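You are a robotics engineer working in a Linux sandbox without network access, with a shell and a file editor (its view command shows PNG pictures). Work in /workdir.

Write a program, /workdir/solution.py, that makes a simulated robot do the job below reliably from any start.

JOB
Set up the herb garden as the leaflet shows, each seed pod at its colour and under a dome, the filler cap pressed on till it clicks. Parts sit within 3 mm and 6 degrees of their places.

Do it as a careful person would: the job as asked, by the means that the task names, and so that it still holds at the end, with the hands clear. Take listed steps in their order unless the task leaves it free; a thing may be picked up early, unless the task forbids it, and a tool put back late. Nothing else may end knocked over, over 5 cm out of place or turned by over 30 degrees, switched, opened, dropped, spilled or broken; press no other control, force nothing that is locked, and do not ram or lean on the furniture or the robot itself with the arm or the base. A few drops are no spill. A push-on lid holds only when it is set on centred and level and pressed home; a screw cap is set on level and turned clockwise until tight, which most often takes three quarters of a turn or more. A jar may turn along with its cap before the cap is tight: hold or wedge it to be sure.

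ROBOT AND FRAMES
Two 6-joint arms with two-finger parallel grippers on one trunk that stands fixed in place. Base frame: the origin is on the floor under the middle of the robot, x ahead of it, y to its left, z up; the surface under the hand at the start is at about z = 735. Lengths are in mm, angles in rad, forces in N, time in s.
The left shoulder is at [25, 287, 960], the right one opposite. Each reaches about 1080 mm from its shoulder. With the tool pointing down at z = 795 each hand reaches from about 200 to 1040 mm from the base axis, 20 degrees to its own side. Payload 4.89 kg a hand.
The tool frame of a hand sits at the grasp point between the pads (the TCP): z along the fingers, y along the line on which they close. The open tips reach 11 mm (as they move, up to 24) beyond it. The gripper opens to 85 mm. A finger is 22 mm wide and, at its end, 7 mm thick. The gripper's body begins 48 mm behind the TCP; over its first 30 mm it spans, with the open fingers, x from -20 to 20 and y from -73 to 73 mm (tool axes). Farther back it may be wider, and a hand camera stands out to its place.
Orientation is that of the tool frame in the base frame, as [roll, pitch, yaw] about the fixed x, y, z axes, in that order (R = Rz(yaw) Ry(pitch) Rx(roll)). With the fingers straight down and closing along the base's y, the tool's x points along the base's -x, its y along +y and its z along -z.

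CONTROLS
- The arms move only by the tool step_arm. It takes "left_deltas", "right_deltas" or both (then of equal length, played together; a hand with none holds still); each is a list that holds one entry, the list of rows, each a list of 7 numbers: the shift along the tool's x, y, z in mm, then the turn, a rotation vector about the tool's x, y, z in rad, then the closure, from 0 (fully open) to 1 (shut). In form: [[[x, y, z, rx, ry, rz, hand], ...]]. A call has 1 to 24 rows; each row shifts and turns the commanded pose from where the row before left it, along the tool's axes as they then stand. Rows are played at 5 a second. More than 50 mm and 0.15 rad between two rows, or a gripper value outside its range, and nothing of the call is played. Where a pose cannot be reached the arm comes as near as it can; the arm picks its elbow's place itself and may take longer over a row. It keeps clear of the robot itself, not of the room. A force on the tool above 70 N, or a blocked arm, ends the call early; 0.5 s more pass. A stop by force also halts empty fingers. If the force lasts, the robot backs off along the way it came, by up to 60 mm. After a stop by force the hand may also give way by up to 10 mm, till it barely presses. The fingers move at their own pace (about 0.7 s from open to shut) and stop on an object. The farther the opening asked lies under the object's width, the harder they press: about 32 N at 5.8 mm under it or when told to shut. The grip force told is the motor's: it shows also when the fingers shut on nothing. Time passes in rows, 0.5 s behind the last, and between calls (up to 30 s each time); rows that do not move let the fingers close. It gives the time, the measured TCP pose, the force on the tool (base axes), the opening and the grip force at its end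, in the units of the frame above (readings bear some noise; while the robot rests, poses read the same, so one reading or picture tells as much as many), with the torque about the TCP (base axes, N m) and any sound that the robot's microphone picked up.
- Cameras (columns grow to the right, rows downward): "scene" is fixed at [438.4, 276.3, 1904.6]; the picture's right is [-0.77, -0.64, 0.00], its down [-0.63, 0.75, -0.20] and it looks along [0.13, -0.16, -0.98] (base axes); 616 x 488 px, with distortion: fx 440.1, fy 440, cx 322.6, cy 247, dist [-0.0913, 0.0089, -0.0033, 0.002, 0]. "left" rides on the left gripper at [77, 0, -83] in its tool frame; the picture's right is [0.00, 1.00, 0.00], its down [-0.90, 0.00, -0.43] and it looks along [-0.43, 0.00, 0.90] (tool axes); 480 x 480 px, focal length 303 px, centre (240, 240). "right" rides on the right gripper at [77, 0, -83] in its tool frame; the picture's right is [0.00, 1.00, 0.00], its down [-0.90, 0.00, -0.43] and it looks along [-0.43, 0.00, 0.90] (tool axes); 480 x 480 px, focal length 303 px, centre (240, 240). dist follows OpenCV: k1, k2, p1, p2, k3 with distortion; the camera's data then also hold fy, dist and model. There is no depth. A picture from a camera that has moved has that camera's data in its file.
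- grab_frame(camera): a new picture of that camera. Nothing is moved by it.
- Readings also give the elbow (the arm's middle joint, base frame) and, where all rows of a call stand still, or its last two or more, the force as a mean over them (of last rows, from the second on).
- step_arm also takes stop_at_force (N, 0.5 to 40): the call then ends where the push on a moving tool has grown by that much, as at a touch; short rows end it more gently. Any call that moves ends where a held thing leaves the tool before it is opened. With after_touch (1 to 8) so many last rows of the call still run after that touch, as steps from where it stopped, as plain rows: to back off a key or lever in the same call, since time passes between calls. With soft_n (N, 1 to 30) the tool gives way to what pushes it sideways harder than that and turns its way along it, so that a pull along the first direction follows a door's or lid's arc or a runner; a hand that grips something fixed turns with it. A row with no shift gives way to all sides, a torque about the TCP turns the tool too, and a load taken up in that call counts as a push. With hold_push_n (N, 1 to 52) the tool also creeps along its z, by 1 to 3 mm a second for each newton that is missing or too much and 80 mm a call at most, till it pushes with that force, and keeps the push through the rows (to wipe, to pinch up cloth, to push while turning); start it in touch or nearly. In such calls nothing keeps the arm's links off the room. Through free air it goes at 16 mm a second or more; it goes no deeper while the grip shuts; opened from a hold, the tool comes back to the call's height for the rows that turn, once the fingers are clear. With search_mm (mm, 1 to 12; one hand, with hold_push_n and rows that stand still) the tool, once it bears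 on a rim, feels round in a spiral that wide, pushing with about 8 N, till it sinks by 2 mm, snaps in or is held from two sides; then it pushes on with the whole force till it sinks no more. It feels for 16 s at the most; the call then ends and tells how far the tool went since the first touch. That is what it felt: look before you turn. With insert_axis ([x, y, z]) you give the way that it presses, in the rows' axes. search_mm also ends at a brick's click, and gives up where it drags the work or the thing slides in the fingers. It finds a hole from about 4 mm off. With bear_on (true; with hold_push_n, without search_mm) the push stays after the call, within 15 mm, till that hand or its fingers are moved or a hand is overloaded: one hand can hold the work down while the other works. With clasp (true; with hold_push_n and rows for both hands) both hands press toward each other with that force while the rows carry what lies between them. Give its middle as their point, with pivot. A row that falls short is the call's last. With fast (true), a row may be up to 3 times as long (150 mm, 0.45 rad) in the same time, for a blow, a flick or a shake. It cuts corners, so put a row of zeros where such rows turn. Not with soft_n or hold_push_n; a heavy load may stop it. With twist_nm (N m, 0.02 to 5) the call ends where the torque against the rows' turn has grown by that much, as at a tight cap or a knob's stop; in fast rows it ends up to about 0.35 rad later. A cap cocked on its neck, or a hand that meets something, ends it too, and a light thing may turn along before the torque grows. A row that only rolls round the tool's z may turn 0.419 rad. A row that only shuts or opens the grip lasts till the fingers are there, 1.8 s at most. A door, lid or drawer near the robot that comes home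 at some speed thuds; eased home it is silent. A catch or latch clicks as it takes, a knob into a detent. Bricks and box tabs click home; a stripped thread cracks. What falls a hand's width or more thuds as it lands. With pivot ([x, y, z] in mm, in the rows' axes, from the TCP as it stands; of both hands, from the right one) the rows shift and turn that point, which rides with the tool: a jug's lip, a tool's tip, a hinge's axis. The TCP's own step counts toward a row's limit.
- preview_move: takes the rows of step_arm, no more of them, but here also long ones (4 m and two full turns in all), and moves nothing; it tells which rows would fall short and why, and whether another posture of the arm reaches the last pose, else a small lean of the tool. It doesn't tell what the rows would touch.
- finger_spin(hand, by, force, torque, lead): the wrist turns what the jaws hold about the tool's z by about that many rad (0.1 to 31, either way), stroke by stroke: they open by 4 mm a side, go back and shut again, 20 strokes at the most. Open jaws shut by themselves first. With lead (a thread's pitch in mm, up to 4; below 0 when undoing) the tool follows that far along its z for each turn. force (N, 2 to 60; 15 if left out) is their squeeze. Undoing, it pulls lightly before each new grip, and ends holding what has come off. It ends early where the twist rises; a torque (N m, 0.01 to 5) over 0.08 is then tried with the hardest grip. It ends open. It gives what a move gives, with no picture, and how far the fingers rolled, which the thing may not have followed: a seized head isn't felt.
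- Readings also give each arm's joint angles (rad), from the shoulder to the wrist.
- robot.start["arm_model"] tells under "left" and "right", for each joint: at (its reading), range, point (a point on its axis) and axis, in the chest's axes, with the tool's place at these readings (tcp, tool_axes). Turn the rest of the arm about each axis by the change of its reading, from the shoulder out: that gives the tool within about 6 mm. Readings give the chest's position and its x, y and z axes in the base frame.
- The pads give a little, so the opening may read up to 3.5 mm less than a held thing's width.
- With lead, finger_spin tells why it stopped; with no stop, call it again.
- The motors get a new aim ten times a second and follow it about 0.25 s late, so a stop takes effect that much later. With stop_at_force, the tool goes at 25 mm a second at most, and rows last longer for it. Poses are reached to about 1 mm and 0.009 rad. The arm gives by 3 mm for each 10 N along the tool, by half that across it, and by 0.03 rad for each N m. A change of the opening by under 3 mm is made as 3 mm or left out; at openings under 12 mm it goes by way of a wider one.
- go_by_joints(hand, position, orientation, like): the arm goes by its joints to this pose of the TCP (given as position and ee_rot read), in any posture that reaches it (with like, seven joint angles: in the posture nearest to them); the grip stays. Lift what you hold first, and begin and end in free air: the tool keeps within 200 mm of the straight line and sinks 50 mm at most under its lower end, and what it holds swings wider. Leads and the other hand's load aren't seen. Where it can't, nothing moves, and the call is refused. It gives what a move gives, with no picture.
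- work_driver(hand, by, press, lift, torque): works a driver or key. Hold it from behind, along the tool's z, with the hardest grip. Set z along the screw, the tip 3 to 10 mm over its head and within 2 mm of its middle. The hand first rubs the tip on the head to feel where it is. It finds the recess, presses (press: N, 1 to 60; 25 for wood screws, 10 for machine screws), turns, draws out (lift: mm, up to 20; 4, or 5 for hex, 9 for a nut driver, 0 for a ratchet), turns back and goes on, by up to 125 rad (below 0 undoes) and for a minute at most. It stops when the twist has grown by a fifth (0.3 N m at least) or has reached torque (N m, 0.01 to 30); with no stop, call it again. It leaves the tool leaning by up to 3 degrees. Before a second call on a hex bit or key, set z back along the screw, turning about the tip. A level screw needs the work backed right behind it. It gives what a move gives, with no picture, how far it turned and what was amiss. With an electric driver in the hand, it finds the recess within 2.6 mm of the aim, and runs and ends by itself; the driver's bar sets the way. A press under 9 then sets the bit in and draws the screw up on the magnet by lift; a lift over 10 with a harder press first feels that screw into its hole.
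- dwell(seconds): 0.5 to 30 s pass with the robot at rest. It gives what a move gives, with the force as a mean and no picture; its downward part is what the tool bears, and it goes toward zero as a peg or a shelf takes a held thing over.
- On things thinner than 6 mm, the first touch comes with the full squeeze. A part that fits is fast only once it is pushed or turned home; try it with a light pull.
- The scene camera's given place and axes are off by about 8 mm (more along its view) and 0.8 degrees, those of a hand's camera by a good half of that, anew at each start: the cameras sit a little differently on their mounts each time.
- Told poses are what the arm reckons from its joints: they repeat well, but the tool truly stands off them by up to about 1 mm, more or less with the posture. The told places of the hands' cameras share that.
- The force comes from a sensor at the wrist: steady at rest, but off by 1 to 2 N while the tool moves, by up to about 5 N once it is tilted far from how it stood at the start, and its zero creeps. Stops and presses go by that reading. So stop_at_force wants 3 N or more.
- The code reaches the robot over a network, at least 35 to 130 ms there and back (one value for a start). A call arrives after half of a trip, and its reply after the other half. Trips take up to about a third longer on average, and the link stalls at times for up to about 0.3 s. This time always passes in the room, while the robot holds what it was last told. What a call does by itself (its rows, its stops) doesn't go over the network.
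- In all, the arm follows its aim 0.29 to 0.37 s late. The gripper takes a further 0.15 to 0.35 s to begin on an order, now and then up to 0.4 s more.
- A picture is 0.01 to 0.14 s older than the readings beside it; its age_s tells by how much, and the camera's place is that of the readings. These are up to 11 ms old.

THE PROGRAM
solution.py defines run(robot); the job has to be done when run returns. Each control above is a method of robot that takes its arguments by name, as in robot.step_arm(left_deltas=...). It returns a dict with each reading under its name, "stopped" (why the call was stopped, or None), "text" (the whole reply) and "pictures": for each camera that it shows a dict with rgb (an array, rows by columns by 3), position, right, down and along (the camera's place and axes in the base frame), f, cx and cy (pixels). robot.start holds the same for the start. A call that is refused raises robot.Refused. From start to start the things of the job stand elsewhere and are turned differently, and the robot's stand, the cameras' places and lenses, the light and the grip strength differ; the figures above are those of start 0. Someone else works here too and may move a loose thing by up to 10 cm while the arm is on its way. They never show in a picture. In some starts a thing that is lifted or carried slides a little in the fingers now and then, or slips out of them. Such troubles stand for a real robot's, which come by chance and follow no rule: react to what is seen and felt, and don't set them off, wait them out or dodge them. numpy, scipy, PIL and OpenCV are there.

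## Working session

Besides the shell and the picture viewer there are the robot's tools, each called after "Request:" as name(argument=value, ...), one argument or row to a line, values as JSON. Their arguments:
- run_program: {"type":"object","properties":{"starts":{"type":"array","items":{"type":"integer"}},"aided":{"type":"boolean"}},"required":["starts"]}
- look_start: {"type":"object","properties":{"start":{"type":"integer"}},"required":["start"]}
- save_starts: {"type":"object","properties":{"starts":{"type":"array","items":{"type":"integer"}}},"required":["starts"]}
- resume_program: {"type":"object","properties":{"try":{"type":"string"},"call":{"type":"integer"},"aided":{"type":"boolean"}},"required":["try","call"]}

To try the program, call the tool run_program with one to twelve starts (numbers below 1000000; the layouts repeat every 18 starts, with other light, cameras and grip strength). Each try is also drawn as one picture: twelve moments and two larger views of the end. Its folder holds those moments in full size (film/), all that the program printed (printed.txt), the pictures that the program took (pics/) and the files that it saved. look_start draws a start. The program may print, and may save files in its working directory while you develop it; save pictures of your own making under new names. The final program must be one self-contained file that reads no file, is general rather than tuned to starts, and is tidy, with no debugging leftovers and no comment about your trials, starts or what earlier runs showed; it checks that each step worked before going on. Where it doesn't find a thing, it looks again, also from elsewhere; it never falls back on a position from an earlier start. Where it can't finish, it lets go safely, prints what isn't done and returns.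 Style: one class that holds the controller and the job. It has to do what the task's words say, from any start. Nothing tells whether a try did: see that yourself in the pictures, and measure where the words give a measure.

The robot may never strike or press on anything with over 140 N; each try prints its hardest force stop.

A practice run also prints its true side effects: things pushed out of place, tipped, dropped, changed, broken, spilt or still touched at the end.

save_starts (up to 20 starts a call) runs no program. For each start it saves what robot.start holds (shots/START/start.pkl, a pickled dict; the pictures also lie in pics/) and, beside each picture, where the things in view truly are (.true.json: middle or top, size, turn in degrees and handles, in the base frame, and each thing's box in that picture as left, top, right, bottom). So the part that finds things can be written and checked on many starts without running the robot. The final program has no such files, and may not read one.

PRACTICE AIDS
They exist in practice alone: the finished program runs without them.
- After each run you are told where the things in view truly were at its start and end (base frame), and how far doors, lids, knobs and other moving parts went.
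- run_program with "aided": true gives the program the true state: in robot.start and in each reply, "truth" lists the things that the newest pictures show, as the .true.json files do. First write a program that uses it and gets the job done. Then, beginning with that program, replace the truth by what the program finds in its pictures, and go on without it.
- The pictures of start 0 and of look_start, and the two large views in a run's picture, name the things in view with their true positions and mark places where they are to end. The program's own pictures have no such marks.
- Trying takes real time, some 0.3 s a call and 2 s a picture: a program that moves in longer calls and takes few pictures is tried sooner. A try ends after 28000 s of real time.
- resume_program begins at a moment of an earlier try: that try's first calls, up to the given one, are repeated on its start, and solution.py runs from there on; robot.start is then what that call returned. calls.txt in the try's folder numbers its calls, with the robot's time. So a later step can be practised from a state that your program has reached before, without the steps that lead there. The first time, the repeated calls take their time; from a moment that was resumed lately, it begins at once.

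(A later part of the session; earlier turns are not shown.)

```bash
cd /workdir/dev; cat src/25_kit.py src/30_vision.py
```

```text
# ---------------------------------------------------------------- the kit
# A part's origin lies in the middle of its underside, with z up as it is to sit.
HOLES = [(48 * i, -11.8) for i in range(-2, 3)]
STRIPS = [(48 * i, -39.8) for i in range(-2, 3)]
TRAY_FLOOR = 4
POD_TOP = np.array([(radius * c, radius * s, z) for radius, z in ((8.5, 60), (11.3, 53)) for c, s in CIRCLE])
ALL_ROUND, ACROSS_Y, ACROSS_X = range(0, 360, 15), (0, 180), (90, 270)
STEEP, SLANTED = (0, -12, 12, -24, 24), (0, -12, 12, -24, 24, -36, 36, -45, 45)


def grasps(spot, width, azimuths, leans=STEEP, cost=0.0):
    """Ways to hold a part that is this wide, with the fingertips reaching down to the origin of the frame spot."""
    found = []
    for azimuth, lean in grid(azimuths, leans):
        aside = np.clip(lean / 7, -6, 6)
        tips = tool_down(UP * (11 - abs(aside)) * abs(np.sin(np.radians(lean))), azimuth, lean)
        found.append(Record(pose=spot @ tips @ frame((-aside, 0, -tip_reach(width))), width=width, cost=cost))
    return found


def side_grasps(height, width, depth, faces, cost=0.0):
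    """Ways to hold a part from its side, with the fingertips reaching this far past its axis."""
    spots = [frame(UP * height) @ turn('z', face) @ turn('y', 90) @ frame(-UP * depth) for face in faces]
    return [grasp for spot in spots for grasp in grasps(spot, width, ACROSS_Y, SLANTED + (-54,), cost)]


def end_grasps(length, depth):
    """Ways to hold a lying round part between its two ends."""
    spots = [frame(UP * length / 2) @ turn('z', face) @ turn('y', 90) @ frame(-UP * depth) for face in ACROSS_Y]
    return [grasp for spot in spots for grasp in grasps(spot, length, ACROSS_X, SLANTED, 2)]


def part(name, pieces, period=360, holds=(), toppled=(), entry=0, nests=0, clear=False, proof=0.4):
    """A kind of thing.

    period: the turn in degrees after which it is the same again, 0 if it is round.
    toppled: the turns that lay it down. entry: how far it goes down into or over its seat.
    nests: how deep it may stand in a hole. clear: whether one sees through it.
    """
    kind = shape(pieces, name=name, period=period, grasps=holds, entry=entry, nests=nests, clear=clear, proof=proof)
    lying = [attitude @ frame(-kind.middle) for attitude in toppled]
    kind.lying = [raised(pose, -apply(pose, kind.points)[:, 2].min()) for pose in lying]
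    return kind


def tray(rack_y, *fittings):
    rim = walls(0, 0, 282.4, 328.4, 0, 10.5, 5)[0], block(0, 0, 282.4, 328.4, 0, 10.5)[1]
    floor = block(0, 0, 274, 320, 0, 4)[0], []
    return part('tray', [rim, floor, block(0, rack_y, 256, 40, 4, 26), *fittings])


TRAYS = {'left': tray(-26, walls(-95, -115, 40, 24, 4, 33, 4.3)), 'right': tray(-30.5)}
TANK = part('tank', [walls(0, 0, 259, 118.6, 0, 76, 2.1), walls(0, 74.4, 41, 26.4, 0, 76, 5.2),
                     walls(0, 33.2, 47.4, 37.3, 3, 16.5, 2.7), block(0, 0, 255, 114.5, 0, 3),
                     block(124.4, 0, 6, 114, 3, 70.6), block(-124.4, 0, 6, 114, 3, 70.6)])
PUMP = part('pump', [block(0, 0, 39.4, 29.7, 0, 33), lathe(0, 0, [(4.7, 33), (4.7, 43.5)])], 180,
            grasps(frame(UP * 20), 40, ACROSS_X, SLANTED) + grasps(frame(UP * 25), 40, ACROSS_X, cost=4)
            + grasps(frame(UP * 22), 30, ACROSS_Y, SLANTED) + grasps(frame(UP * 35), 9, ALL_ROUND, cost=25),
            [turn('x', 90), turn('y', 90)], entry=14, proof=0.28)
DECK = part('deck', [block(0, 0, 250, 110, 0, 5), lathe(0, 37.2, [(13, 5), (13, 23.5)]), hole(0, 37.2, 8.8, 23.5),
                     *(hole(x, y, 15.8, 5) for x, y in HOLES),
                     *(([], outline(x, y, 36.3, 7.6, 5.3, sort=MARK)) for x, y in STRIPS)], 360,
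            grasps(frame((0, 37.2, 8)), 26, ACROSS_X) + grasps(frame((0, 37.2, 8)), 26, ALL_ROUND, cost=4), entry=6, proof=0.38)
CAP = part('filler cap', [lathe(0, 0, [(16.5, 0), (16.5, 13.1)])], 0, grasps(frame(UP * 3), 33, ALL_ROUND),
           entry=11, proof=0.56)
POT = part('net pot', [lathe(0, 0, [(11.8, 0), (13.8, 20), (15.8, 39.9), (19.1, 39.9), (19.1, 52)]),
                       hole(0, 0, 13.3, 52)], 0,
           grasps(frame(UP * 42.5), 38, ALL_ROUND, SLANTED) + side_grasps(44, 38, 5, ACROSS_Y)
           + side_grasps(25, 29, 5, ACROSS_Y) + end_grasps(52, 6), [turn('y', 80)], entry=40, nests=41, proof=0.48)
POD = part('seed pod', [lathe(0, 0, [(7.5, 0), (9.3, 23), (11.2, 46), (11.2, 60)])], 0,
           grasps(frame(UP * 50), 22, ALL_ROUND, SLANTED) + side_grasps(48, 22, 5, ACROSS_Y) + end_grasps(60, 4),
           [turn('y', 85)], entry=46, nests=48)
DOME = part('dome', [lathe(0, 0, [(22, 0), (21.2, 22), (20.1, 28), (15, 34.3), (8, 36)])], 0,
            grasps(frame(UP * 11), 44, ALL_ROUND), entry=13, clear=True, proof=0.36)
POST = part('lamp post', [block(0, 0, 30, 14, 0, 173), block(0, 0, 22, 9.5, 173, 198)], 180,
            grasps(frame(UP * 148), 14, ACROSS_Y, SLANTED) + grasps(frame(UP * 148), 30, ACROSS_X, SLANTED)
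            + [grasp for height in (65, 95, 115, 135) for width, depth, faces, cost in
               ((30, 1, ACROSS_X, 18), (30, 5, ACROSS_X, 4), (30, 12, ACROSS_X, 2), (14, 9, ACROSS_Y, 2))
               for grasp in side_grasps(height, width, depth, faces, cost + 4 + abs(height - 95) / 20)],
            [turn('x', 90)], entry=76, nests=78, proof=0.44)
HOOD = part('lamp hood', [walls(0, 0, 33, 21, 0, 28, 5.3), block(0, -87.2, 234, 49.2, 0, 13.3),
                          block(0, -36.5, 32.6, 52, 0, 12.6), hole(95.9, -87.2, 5.6, 13.3)], 360,
            grasps(frame((0, -44, 2)), 33, ACROSS_X, SLANTED), entry=25, proof=0.5)
STOCK = ((DECK, 'left'), (HOOD, 'right'), (POT, 'left'), (POD, 'right'), (CAP, 'left'), (DOME, 'right'),
         (POST, 'left'), (PUMP, 'left'))


def leaflet_steps():
    """The steps in the leaflet's order: a kind of part, the step that it sits on, and where on that."""
    def step(kind, base, *offset):
        return Record(kind=kind, base=base, offset=frame(offset), part=None)

    deck, post = step(DECK, None, 0, 0, 70.6), step(POST, None, 0, 74.4, 3)
    pots = [step(POT, deck, *HOLES[index], -35) for index in (2, 1, 3, 0, 4)]
    return [step(PUMP, None, 0, 33.2, 3), deck, step(CAP, deck, 0, 37.2, 13), *pots,
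            *(step(POD, pot, 0, 0, 4) for pot in pots), *(step(DOME, pot, 0, 0, 40) for pot in pots),
            post, step(HOOD, post, 0, 0, 173)]


# ---------------------------------------------------------------- pictures
# What a fit may change: each column is a twist of the size to be expected.
ANY_WAY = np.diag([5, 5, 5, 0.1, 0.1, 0.1])
UPRIGHT = ANY_WAY[:, [0, 1, 2, 5]]
SLIDING = ANY_WAY[:, [0, 1, 5]]


def edge_maps(rgb, blur):
    """A picture's gradient tensor, the slope that counts as faint in it, and the directions of its edges."""
    rgb = cv2.GaussianBlur(rgb, (0, 0), blur)
    gx, gy = cv2.Scharr(rgb, -1, 1, 0, scale=1 / 32), cv2.Scharr(rgb, -1, 0, 1, scale=1 / 32)
    xx, xy, yy = (gx * gx).mean(2), (gx * gy).mean(2), (gy * gy).mean(2)
    faint = 1.6 * float(np.percentile(xx + yy, 35)) ** 0.5 + 0.012 * cv2.GaussianBlur(rgb.mean(2), (0, 0), 2)
    # Directions are doubled angles, so that they can be blurred and do not depend on the sign of the step.
    directions = np.dstack([xx - yy, 2 * xy]) / (xx + yy + faint ** 2)[..., None]
    return np.dstack([xx, 2 * xy, yy]), faint, cv2.GaussianBlur(directions, (0, 0), 1.0)


def make_view(picture, hand, fingers):
    """A picture with its camera and its edges. fingers are the placed solids of the hand that took it."""
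    axes = np.stack([picture['right'], picture['down'], picture['along']], 1)
    told = frame(picture['position'], Rotation.from_matrix(axes).as_matrix())
    rgb = np.asarray(picture['rgb'], np.float32)
    tensor, faint, directions = edge_maps(rgb, 0.7)
    return Record(hand=hand, told=told, pose=told, f=picture['f'], rgb=rgb, fingers=fingers,
                           centre=np.array([picture['cx'], picture['cy']]) - 0.5, tensor=tensor, faint=faint,
                           fine=directions, coarse=edge_maps(rgb, 1.8)[2])


def project(view, points):
    local = (points - view.pose[:3, 3]) @ view.pose[:3, :3]
    return view.centre + view.f * local[..., :2] / np.maximum(local[..., 2:], 1.0)


def rays(view, pixels, pose=None):
    axes = (view.pose if pose is None else pose)[:3, :3]
    flat = (pixels - view.centre) / view.f
    return unit(flat @ axes[:, :2].T + axes[:, 2])


def in_picture(view, pixels, margin=4):
    return ((pixels > margin) & (pixels < np.array(view.rgb.shape[1::-1]) - 1 - margin)).all(-1)


def sample(image, pixels):
    """Interpolated values of an image at an array of pixel positions; zero outside it."""
    flat = pixels.reshape(-1, 2).astype(np.float32)
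    padded = np.vstack([flat, np.zeros((1024 - len(flat) % 1024, 2), np.float32)]).reshape(-1, 1024, 2)
    values = cv2.remap(image, padded, None, cv2.INTER_LINEAR)
    return values.reshape(-1, *image.shape[2:])[:len(flat)].reshape(*pixels.shape[:-1], *image.shape[2:])


def image_normals(view, points, tangents):
    along = unit(project(view, points + tangents) - project(view, points))
    return np.stack([-along[..., 1], along[..., 0]], -1)


def visible_edges(kind, pose, view, others):
    """Indices, places and normals in the picture of the edge samples that this view should show."""
    points = apply(pose, kind.edges[:, :3])
    sight = unit(apply(inv(pose), view.pose[:3, 3]) - kind.edges[:, :3])
    facing_1, facing_2 = (kind.edges[:, 3:6] * sight).sum(1), (kind.edges[:, 6:9] * sight).sum(1)
    tangents = unit(np.cross(kind.edges[:, 3:6], kind.edges[:, 6:9]))
    crease = np.minimum(facing_1, facing_2) > kind.edges[:, 9]
    shows = ((facing_1 * facing_2 < 0) | crease) & (np.abs((tangents * sight).sum(1)) < 0.985)
    index = np.flatnonzero(shows & in_picture(view, project(view, points)))
    blockers = in_sight_line(np.vstack([placed(kind.solids, pose), view.fingers, others]), kind, pose, view)
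    index = index[~hidden(blockers, points[index], view.pose[:3, 3])]
    return index, points[index], image_normals(view, points[index], tangents[index] @ pose[:3, :3].T)


def in_sight_line(solids, kind, pose, view):
    """Those of the solids that are near enough to the line of sight to hide some of a thing."""
    middle = apply(pose, kind.middle)
    way = unit(view.pose[:3, 3] - middle)
    offset = solids[:, :3] - middle
    aside = norm(offset - np.maximum(offset @ way, 0)[:, None] * way, axis=1)
    return solids[aside < norm(solids[:, 3:6], axis=1) + norm(kind.size) / 2]


def nearest_edges(view, points, normals, span):
    """Offset in pixels along each normal to the likeliest edge in the picture, and how distinct it is."""
    steps = np.arange(-np.ceil(span) - 1, np.ceil(span) + 1.1, 0.5)
    along = normals[:, ::-1] * (1, -1)
    pixels = project(view, points)[:, None] + steps[:, None] * normals[:, None]
    tensor = sum(sample(view.tensor, pixels + shift * along[:, None]) for shift in (-1.2, 0, 1.2)) / 3
    across = (tensor * np.c_[normals[:, 0] ** 2, normals.prod(1), normals[:, 1] ** 2][:, None]).sum(-1)
    total = tensor[..., 0] + tensor[..., 2]
    distinct = (np.maximum(2 * across - total, 0) / (total + sample(view.faint, pixels) ** 2 + 1e-6))[:, 2:-2]
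    slope = np.sqrt(np.maximum(across, 0))
    before, here, after = slope[:, :-4], slope[:, 2:-2], slope[:, 4:]
    distinct *= (here >= slope[:, 1:-3]) & (here > slope[:, 3:-1])
    offset = steps[2:-2] + np.clip(0.5 * (after - before) / np.maximum(2 * here - before - after, 1e-6), -0.6, 0.6)
    best = np.arange(len(points)), (distinct * np.sqrt(here) * np.exp(-(offset / span) ** 2)).argmax(1)
    return offset[best], distinct[best]


def match(kind, pose, views, others):
    """The share of a thing's expected edges that the views show, and how many edge samples they expect."""
    found = [np.zeros(0)]
    for view in views:
        _, points, normals = visible_edges(kind, pose, view, others)
        if len(points):
            offset, distinct = nearest_edges(view, points, normals, 2)
            found.append(distinct * np.exp(-(offset / 1.5) ** 2))
    found = np.concatenate(found)
    return found.sum() / (len(found) + 3), len(found)


def fit(kind, pose, views, others, freedom, spans=(5, 3, 2, 1.5), pivot=None):
    """Refines a pose on the edges in the views. freedom's columns are the twists to expect about the pivot."""
    start, amounts = pose, np.zeros(freedom.shape[1])
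    pivot = apply(pose, kind.middle) if pivot is None else pivot
    for span in spans:
        slopes, misses, weights = [], [], []
        for view in views:
            _, points, normals = visible_edges(kind, pose, view, others)
            if len(points):
                offset, distinct = nearest_edges(view, points, normals, span)
                pixels = project(view, points)
                shift = np.stack([((project(view, points + axis) - pixels) * normals).sum(1) for axis in np.eye(3)], 1)
                slopes.append(np.c_[shift, np.cross(points - pivot, shift)] @ freedom)
                misses.append(offset + slopes[-1] @ amounts)
                weights.append(distinct)
        if not slopes:
            break
        slopes, misses, weights = np.vstack(slopes), np.concatenate(misses), np.concatenate(weights)
        for scale in (1, 0.6, 0.4, 0.4, 0.4):
            trust = weights / (1 + ((misses - slopes @ amounts) / (span * scale)) ** 2) ** 2
            amounts = np.linalg.solve(slopes.T * trust @ slopes + np.eye(len(amounts)), slopes.T @ (trust * misses))
        pose = nudged(start, freedom @ amounts, pivot)
    return pose


def shift_scores(kind, pose, shifts, views, coarse=False):
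    """For each shift of a pose, from -1 to 1, how well the pictures' edges run along the thing's."""
    total, count = np.zeros(len(shifts)), 10
    for view in views:
        _, points, normals = visible_edges(kind, pose, view, NOTHING)
        if len(points):
            stride = len(points) // 60 + 1
            x, y, z = (np.float32(a)[:, None] + np.float32(b) for a, b in
                       zip(apply(inv(view.pose), points[::stride]).T, (shifts @ view.pose[:3, :3]).T))
            scale = np.float32(view.f) / np.maximum(z, 1)
            found = cv2.remap(view.coarse if coarse else view.fine, x * scale + np.float32(view.centre[0]),
                              y * scale + np.float32(view.centre[1]), cv2.INTER_LINEAR)
            nx, ny = np.float32(normals[::stride]).T
            total += stride * ((nx * nx - ny * ny) @ found[..., 0] + 2 * nx * ny @ found[..., 1])
            count += len(points)
    return total / count


def views_of(point, views, count):
    """The nearest of the views that have this point in sight."""
    showing = [view for view in views if in_picture(view, project(view, point), 15)
               and not hidden(view.fingers, point[None], view.pose[:3, 3])[0]]
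    return sorted(showing, key=lambda view: norm(view.pose[:3, 3] - point))[:count]


def search(kind, rests, low, high, floor, views, count):
    """The likeliest poses of a thing that rests in one of these ways between two corners of an area."""
    reach = max(norm(apply(rest, kind.edges[:, :3])[:, :2], axis=1).max() for rest in rests)
    step = 5 if reach > 80 else 2
    attitudes = [turn('z', yaw) @ rest for rest in rests for yaw in
                 np.arange(0, kind.period + 0.1 if tilt_of(rest) < 1 else 360, np.degrees(2 * step / reach))]
    shifts = grid(*[step * np.arange(-15, 16)] * 2, [0])
    cells = grid(*(np.arange(a + 15 * step, b + 15 * step, 31 * step) for a, b in zip(low, high)), [floor])
    scores = np.array([[shift_scores(kind, frame(cell) @ attitude, shifts, near, step > 2) for attitude in attitudes]
                       for cell, near in ((cell, views_of(cell, views, 4)) for cell in cells)])
    places, best, poses = cells[:, None] + shifts, scores.max(1), []
    for _ in range(count):
        cell, shift = np.unravel_index(best.argmax(), best.shape)
        poses.append(frame(places[cell, shift]) @ attitudes[scores[cell, :, shift].argmax()])
        best[norm(places - places[cell, shift], axis=-1) < 6 * step] = -1
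    return poses


def colours(view, points):
    return sample(view.rgb, project(view, points))


def hue(points, views, solids):
    """A unit vector for the colour of a surface, whatever its brightness."""
    seen = [np.ones((1, 3))]
    for view in views_of(points.mean(0), views, 4):
        seen.append(colours(view, points[~hidden(solids, points, view.pose[:3, 3])]))
    shades = np.log(np.vstack(seen) + 20)
    return unit(np.median(shades - shades.mean(1, keepdims=True), axis=0))


def darkest_patch(views, low, high, floor, width=280):
    """The middle of the darkest square of this width on a level surface."""
    xs, ys = (np.arange(a - width / 2, b + width / 2, 10) for a, b in zip(low, high))
    points = grid(xs, ys, [floor])
    seen = np.array([in_picture(view, project(view, points)) & ~hidden(view.fingers, points, view.pose[:3, 3])
                     for view in views])
    shade = np.array([np.log((colours(view, points).max(1) + 5) / view.rgb.mean()) for view in views])
    shade = np.clip((shade * seen).sum(0) / np.maximum(seen.sum(0), 1), -0.4, 0).reshape(len(xs), len(ys))
    return points[cv2.blur(shade, (width // 10,) * 2, borderType=cv2.BORDER_CONSTANT).argmin()]


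def greyscale(channel):
    return (255 * (channel / 255) ** 0.7).astype(np.uint8)


def unexplained_segments(view, things):
    """The ends of the long straight edges in a view that belong to none of these things."""
    ends = np.vstack([cv2.createLineSegmentDetector().detect(greyscale(view.rgb[..., channel]))[0]
                      for channel in (0, 2)]).reshape(-1, 2, 2)
    ends = ends[norm(ends[:, 1] - ends[:, 0], axis=1) > 35]
    length, along = norm(ends[:, 1] - ends[:, 0], axis=1), unit(ends[:, 1] - ends[:, 0])
    hits = np.zeros(len(ends))
    for thing in things:
        _, points, normals = visible_edges(thing.kind, thing.pose, view, NOTHING)
        offset = project(view, points)[:, None] - ends.mean(1)
        ahead, aside = (np.abs((offset * axis).sum(2)) for axis in (along, along[:, ::-1] * (1, -1)))
        hits += ((ahead < length / 2) & (aside < 3) & (np.abs(normals @ along.T) < 0.04)).sum(0)
    return ends[hits < length / 18]


def straight_lines(views, floor, things, known, count):
    """Straight edges above the floor and off the known solids that the views agree on, the clearest first."""
    segments = [(view, rays(view, unexplained_segments(view, things))) for view in views]
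    lines = [np.zeros((0, 2, 3))]
    for (one, rays_1), (two, rays_2) in combinations(segments, 2):
        planes = np.cross(rays_2[:, 0], rays_2[:, 1])
        way = planes @ (two.pose[:3, 3] - one.pose[:3, 3]) / (rays_1 @ planes.T + 1e-12)
        ends = (one.pose[:3, 3] + way[..., None] * rays_1[:, :, None]).swapaxes(1, 2).reshape(-1, 2, 3)
        length, height = norm(ends[:, 0] - ends[:, 1], axis=1), ends[..., 2] - floor
        lines.append(ends[(length > 50) & (length < 190) & (height.min(1) > -3) & (height.max(1) < 215)
                          & (height.mean(1) > 9) & (height.min(1) < 100)])
    lines = np.vstack(lines)
    points = np.linspace(lines[:, 0], lines[:, 1], 12, axis=1)
    scores, counts = np.zeros(len(lines)), np.full(len(lines), 2.0)
    for view in views:
        pixels = project(view, points)
        nx, ny = np.moveaxis(image_normals(view, points, unit(lines[:, 1:] - lines[:, :1])), -1, 0)
        scores += (sample(view.fine, pixels) * np.stack([nx * nx - ny * ny, 2 * nx * ny], -1)).sum(-1).mean(1)
        counts += in_picture(view, pixels).mean(1)
    points, distinct = points[np.argsort(-scores / counts)[:5000]], []
    while len(points) and len(distinct) < count:
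        line, along = points[0], unit(points[0, -1] - points[0, 0])
        points = points[norm(np.cross(points[:, [0, -1]] - line[0], along), axis=2).max(1) > 6]
        if np.median(distances(known, line, 10)) > 5:
            distinct.append((line.mean(0), along))
    return distinct


def poses_along(kind, point, along, views):
    """Likely poses of a long thing that has one of its long edges on this line."""
    axes = Rotation.align_vectors([along], [UP])[0].as_matrix()
    centred = frame(-kind.middle)

    def shifted(poses, *steps):
        shifts = grid(*steps) @ axes.T
        scores = np.array([shift_scores(kind, pose @ centred, shifts, views) for pose in poses])
        return [frame(shifts[scores[i].argmax()]) @ poses[i] for i in np.argsort(-scores.max(1))]

    across = np.arange(-18, 19, 1.5)
    for rolled in shifted([frame(point, axes) @ turn('z', roll) for roll in range(0, 180, 12)], across, across, [0])[:2]:
        for pose in shifted([rolled, rolled @ turn('x', 180)], (-1.5, 0, 1.5), (-1.5, 0, 1.5), np.arange(-90, 90, 1.5)):
            yield pose @ centred
```

```bash
cd /workdir/dev; cat src/35_calib.py src/40_move.py src/50_see.py
```

```text
def crossing(pose_1, rays_1, pose_2, rays_2):
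    """For pairs of rays from two cameras: the angle by which they miss, and the nearer way to where they meet."""
    base = pose_2[:3, 3] - pose_1[:3, 3]
    normal = np.cross(rays_1, rays_2)
    square = (normal ** 2).sum(1) + 1e-12
    way_1, way_2 = ((np.cross(base, other) * normal).sum(1) / square for other in (rays_2, rays_1))
    return normal @ base / np.sqrt(square) / (np.hypot(way_1, way_2) + 1e-6), way_1, way_2


def calibrate(views):
    """How a hand's camera sits off its told mount, and the points in the room that its views share."""
    sift = cv2.SIFT_create(1500, contrastThreshold=0.01, enable_precise_upscale=True)
    features = []
    for view in views:
        grey = greyscale(view.rgb.mean(2))
        keys, descriptors = sift.detectAndCompute(grey, None)
        if len(keys) > 2:
            features.append((view, np.array([key.pt for key in keys]), descriptors))

    def meet(pair, mount):
        one, pixels_1, two, pixels_2 = pair
        pose_1, pose_2 = one.told @ mount, two.told @ mount
        miss, way_1, way_2 = crossing(pose_1, rays(one, pixels_1, pose_1), pose_2, rays(two, pixels_2, pose_2))
        return miss * one.f, np.minimum(way_1, way_2), pose_1[:3, 3] + way_1[:, None] * rays(one, pixels_1, pose_1)

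    pairs = []
    for (one, pixels_1, first), (two, pixels_2, second) in combinations(features, 2):
        matches = np.array([(a.queryIdx, a.trainIdx) for a, b in cv2.BFMatcher().knnMatch(first, second, k=2)
                            if a.distance < 0.75 * b.distance], int).reshape(-1, 2)
        a, b = pixels_1[matches[:, 0]], pixels_2[matches[:, 1]]
        miss, way, _ = meet((one, a, two, b), frame())
        keep = (np.abs(miss) < 12) & (way > 170) & (way < 8 * norm(one.told[:3, 3] - two.told[:3, 3]))
        if keep.sum() > 5:
            pairs.append((one, a[keep], two, b[keep]))

    spread = np.array([5, 5, 5, 0.008, 0.008, 0.008])

    def misses(amounts):
        mount = nudged(frame(), amounts * spread, np.zeros(3))
        return np.concatenate([meet(pair, mount)[0] for pair in pairs] + [0.3 * amounts])

    amounts = np.zeros(6)
    for scale in (3, 1, 0.4):
        amounts = least_squares(misses, amounts, loss='cauchy', f_scale=scale).x
    mount = nudged(frame(), amounts * spread, np.zeros(3))
    points = [place[np.abs(miss) < 0.8] for miss, _, place in (meet(pair, mount) for pair in pairs)]
    return mount, np.vstack(points + [np.zeros((0, 3))])


def upright_board(points, floor):
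    """A solid round the steep plane in which most of the points lie, down to the floor."""
    if len(points) < 12:
        return NOTHING
    a, b, c = points[np.random.default_rng(0).integers(len(points), size=(3, 400))]
    normals = unit(np.cross(b - a, c - a))
    inside = np.abs(points @ normals.T - (a * normals).sum(1)) < 5
    points = points[inside[:, (inside.sum(0) * (norm(normals[:, :2], axis=1) > 0.6)).argmax()]]
    points = points[(norm(points[:, None] - points, axis=2) < 50).sum(1) > 4]
    if len(points) < 12:
        return NOTHING
    normal = np.linalg.svd(points - points.mean(0), full_matrices=False)[2][2]
    across = unit(np.cross(normal, UP))
    pose = frame(points.mean(0), np.c_[across, normal, np.cross(across, normal)])
    x, _, z = apply(inv(pose), points).T
    foot = (floor - pose[2, 3]) / pose[2, 2]
    return placed(np.array(block((x.min() + x.max()) / 2, 0, np.ptp(x) + 60, 14, foot, z.max() + 30)[0], float), pose)


class Gardener:
    """Drives the robot, keeps track of the parts and puts them together."""

    def __init__(self, robot):
        self.robot, self.reading = robot, robot.start
        self.aim = {hand: self.measured(hand) for hand in HANDS}
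        self.opening = dict.fromkeys(HANDS, WIDE_OPEN)
        self.mount = dict.fromkeys(HANDS, frame())
        self.table, self.leaflet = 735.0, NOTHING
        self.trays = {hand: Record(kind=TRAYS[hand], pose=None) for hand in HANDS}
        self.tank = Record(kind=TANK, pose=None)
        self.things = [self.tank, *self.trays.values()]
        self.steps = []

    # ------------------------------------------------------------ moving

    def measured(self, hand):
        axes = Rotation.from_euler('xyz', self.reading[hand + '_ee_rot']).as_matrix()
        return frame(self.reading[hand + '_position'], axes)

    def width(self, hand):
        return self.reading[hand + '_grip_width']

    def force(self, hand):
        return np.array(self.reading[hand + '_contact_force'])

    def play(self, hand, rows, **options):
        """Plays rows of shifts and turns; tells whether they ran to their end."""
        rows = [[*row, 1 - self.opening[hand] / WIDE_OPEN] for row in rows]
        for first in range(0, len(rows), 24):
            self.reading = self.robot.step_arm(**{hand + '_deltas': [rows[first:first + 24]]}, **options)
            if self.reading['stopped']:
                log('   stop:', self.reading['stopped'][:70], self.force(hand))  #D
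                return False
        return True

    def move(self, hand, *poses, stride=45, **options):
        """Moves through the poses and comes to rest; tells whether the hand got there."""
        legs = zip((self.aim[hand], *poses), poses)
        rows = [row for start, end in legs for row in rows_between(hand, start, end, stride)]
        arrived = self.play(hand, rows + [STILL] * 2, **options) and spacing(self.measured(hand), poses[-1]) < 6
        if not arrived and not self.reading['stopped']: log('   SHORT', ps(poses[-1]), ps(self.measured(hand)), self.reading['text'][-200:])  #D
        self.aim[hand] = poses[-1] if arrived else self.measured(hand)
        return arrived

    def set_fingers(self, hand, opening):
        self.opening[hand] = float(np.clip(opening, 0, WIDE_OPEN))
        self.play(hand, [STILL] * 4)

    def travel(self, hand, goal, held=None):
        """Goes to a pose in free air, over whatever is in the way but no higher."""
        start, solids = self.aim[hand], self.room(held).solids
        points = hand_shape(round(self.width(hand))).points[::3]
        if held:
            points = np.vstack([points, apply(held.in_hand, held.kind.points[::2])])

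        def clearance(tool):
            return min(distances(solids, apply(tool, points), 18).min(),
                       distances(solids, arm(hand, tool).joints, 88).min() - 70)

        needed = min(clearance(start), clearance(goal)) - 1
        for level in np.arange(min(start[2, 3], goal[2, 3], self.table + 400), self.table + 480, 20):
            out, back = (raised(pose, max(level - pose[2, 3], 0)) for pose in (start, goal))
            count = 2 * len(rows_between(hand, out, back, 35))
            if all(clearance(tool) > needed for tool in sweep(hand, out, back, count)):
                break
        if not self.move(hand, out, back, goal, stride=32 if held else 45):
            raise Mishap(f'the {hand} hand was stopped on its way')

    def stand_aside(self, hand):
        """Lifts a hand away to its own side."""
        rest = tool_down((430, 560 * HANDS[hand], self.table + 440))
        if spacing(self.aim[hand], rest) > 10:
            self.travel(hand, rest)

    def take_turn(self, hand):
        """Clears the table for one hand."""
        self.stand_aside('right' if hand == 'left' else 'left')

    # ------------------------------------------------------------ seeing

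    def located(self, *without):
        return [thing for thing in self.things if thing.pose is not None and thing not in without]

    def loose(self, kind=None):
        """The parts that are not yet in their places."""
        seated = [step.part for step in self.steps]
        return [thing for thing in self.things if thing.kind.grasps and thing not in seated and kind in (None, thing.kind)]

    def opaque(self, *without):
        return np.vstack([self.leaflet, *(placed(thing.kind.solids, thing.pose)
                                          for thing in self.located(*without) if not thing.kind.clear)])

    def floor_under(self, point):
        on_tray = any((np.abs(apply(inv(tray.pose), point)[:2]) < tray.kind.size[:2] / 2).all()
                      for tray in self.trays.values() if tray.pose is not None)
        return self.table + TRAY_FLOOR * on_tray

    def snap(self, hand):
        picture = self.robot.grab_frame(camera=hand)['pictures'][hand]
        view = make_view(picture, hand, placed(hand_shape(round(self.width(hand))).fingers, self.aim[hand]))
        view.pose = view.told @ self.mount[hand]
        keep_view(self, view, picture)  #D
        return view

    def look_at(self, hand, target, angles, distance=350):
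        """Pictures of a spot from each (yaw, lean), taken from above anything that may stand there."""
        self.take_turn(hand)
        self.opening[hand], views = WIDE_OPEN, []
        for yaw, lean in angles:
            self.travel(hand, viewpoint(hand, target, distance, yaw * HANDS[hand], lean, self.table + 255))
            views.append(self.snap(hand))
        return views

    def clashes(self, kind, pose, *without):
        """Whether a thing in this pose would be inside the table or another thing."""
        def exposed(kind, pose):
            return apply(pose, kind.points[kind.points[:, 2] >= kind.nests * (tilt_of(pose) < 15)])

        def inside(solids, points):
            return (distances(solids, points, 0) < -2.5).sum() > 1

        return apply(pose, kind.points)[:, 2].min() < self.table - 6 or any(
            inside(placed(kind.solids, pose), exposed(other.kind, other.pose))
            or inside(placed(other.kind.solids, other.pose), exposed(kind, pose))
            or (other.kind is kind and norm(apply(pose, kind.middle) - apply(other.pose, kind.middle)) < 15)
            for other in self.located(*without))

    def judge(self, kind, poses, views):
        """The poses refined, without those that the views do not bear out, the best first."""
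        ranked, others = [], self.opaque()
        for pose in poses:
            near = views_of(apply(pose, kind.middle), views, 5)
            upright = tilt_of(pose) < 0.01
            pose = fit(kind, pose, near, others, UPRIGHT if upright else ANY_WAY)
            above = pose[2, 3] - self.floor_under(pose[:3, 3])
            if upright and kind.grasps and abs(above) < 6:
                pose = fit(kind, raised(pose, -above), near, others, SLIDING, (2, 1.5))
            score = (match(kind, pose, near, others)[0] + shift_scores(kind, pose, np.zeros((1, 3)), near)[0]) / 2
            if len(near) > 1 and score > kind.proof:
                ranked.append((score, pose))
        ranked.sort(key=lambda entry: -entry[0])
        log('   judge', kind.name, ' '.join(f'{a:.2f}' for a, p in ranked if not self.clashes(kind, p)))  #D
        return [pose for _, pose in ranked]

    def candidates(self, kind, centre, radius, views):
        """Batches of likely poses for things of a kind: standing, then lying, then on top of the deck."""
        low, high = np.array(centre[:2]) - radius, np.array(centre[:2]) + radius
        floor, count = self.table + TRAY_FLOOR / 2, 3 if kind.size[0] > 200 else 20
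        yield search(kind, [frame()], low, high, floor, views, count)
        if kind is POST:
            near = views_of(np.array([*centre[:2], floor]), views, 7)
            yield [pose for point, along in straight_lines(near, self.table, self.located(), self.opaque(), 10)
                   for pose in poses_along(kind, point, along, views_of(point, views, 5))]
        elif kind.lying:
            yield search(kind, kind.lying, low, high, floor, views, count)

    def find(self, kind, centre, radius, views):
        """Looks in the views for the missing things of a kind; tells whether none is missing any more."""
        missing = [thing for thing in self.things if thing.kind is kind and thing.pose is None]
        for poses in self.candidates(kind, centre, radius, views) if missing else ():
            for pose in self.judge(kind, poses, views):
                if missing and not self.clashes(kind, pose):
                    thing = missing.pop()
                    thing.pose = pose
                    log('   found', kind.name, ps(pose))  #D
                    if kind is POD:
                        thing.hue = hue(apply(pose, POD_TOP), views, self.opaque())
            if not missing:
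                break
        return not missing

    def survey(self):
        """Pictures both trays and the tank, calibrates the cameras on them, and finds what they show."""
        views, centres, points = [], {}, []
        for hand, side in HANDS.items():
            self.move(hand, raised(self.aim[hand], self.table + 415 - self.aim[hand][2, 3]))
        for hand, side in HANDS.items():
            self.take_turn(hand)
            for x in (740, 420):
                self.travel(hand, tool_down((x, 250 * side, self.table + 415)))
                views.append(self.snap(hand))
            centres[hand] = darkest_patch(views[-2:], (330, 320 * side - 230), (950, 320 * side + 230), self.table)
            views += self.look_at(hand, centres[hand] + 15 * UP, ALL_SIDES, 370)
        self.digest(views, centres)
        deck = self.loose(DECK)[0]
        for step in self.steps:
            if step.kind is POD:
                strip = grid(step.base.offset[0, 3] + np.arange(-14, 15, 2), STRIPS[0][1] + np.arange(-1, 2), [5.5])
                step.hue = hue(apply(deck.pose, strip), views, self.opaque())
        log(np.array([[s.hue @ p.hue for p in self.loose(POD)] for s in self.steps if s.kind is POD]))  #D
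        for hand in ('right', 'left'):
            views = self.look_at(hand, apply(self.tank.pose, TANK.middle), ((0, 10), (-80, 15), (0, -33)), 280)
            pose = fit(TANK, self.tank.pose, views, NOTHING, UPRIGHT)
            log('   tank', hand, ps(pose))  #D
        self.tank.pose = pose

    def digest(self, views, centres):
        points = []
        for hand in HANDS:
            own = [view for view in views if view.hand == hand]
            self.mount[hand], seen = calibrate(own)
            points.append(seen)
            for view in own:
                view.pose = view.told @ self.mount[hand]
            self.find(TRAYS[hand], centres[hand], 70, views)
        points = np.vstack(points)
        above = points[:, 2] - self.table
        self.leaflet = upright_board(points[(above > 85) & (above < 330) & (norm(points[:, :2], axis=1) < 1350)], self.table)
        self.find(TANK, sum(centres.values()) / 2, 150, views)
        for kind, hand in STOCK:
            tray = self.trays[hand].pose
            self.find(kind, apply(tray, (0, 91, 0)) if kind.size[0] > 200 else tray[:3, 3], 70 if kind.size[0] > 200 else 240, views)
```

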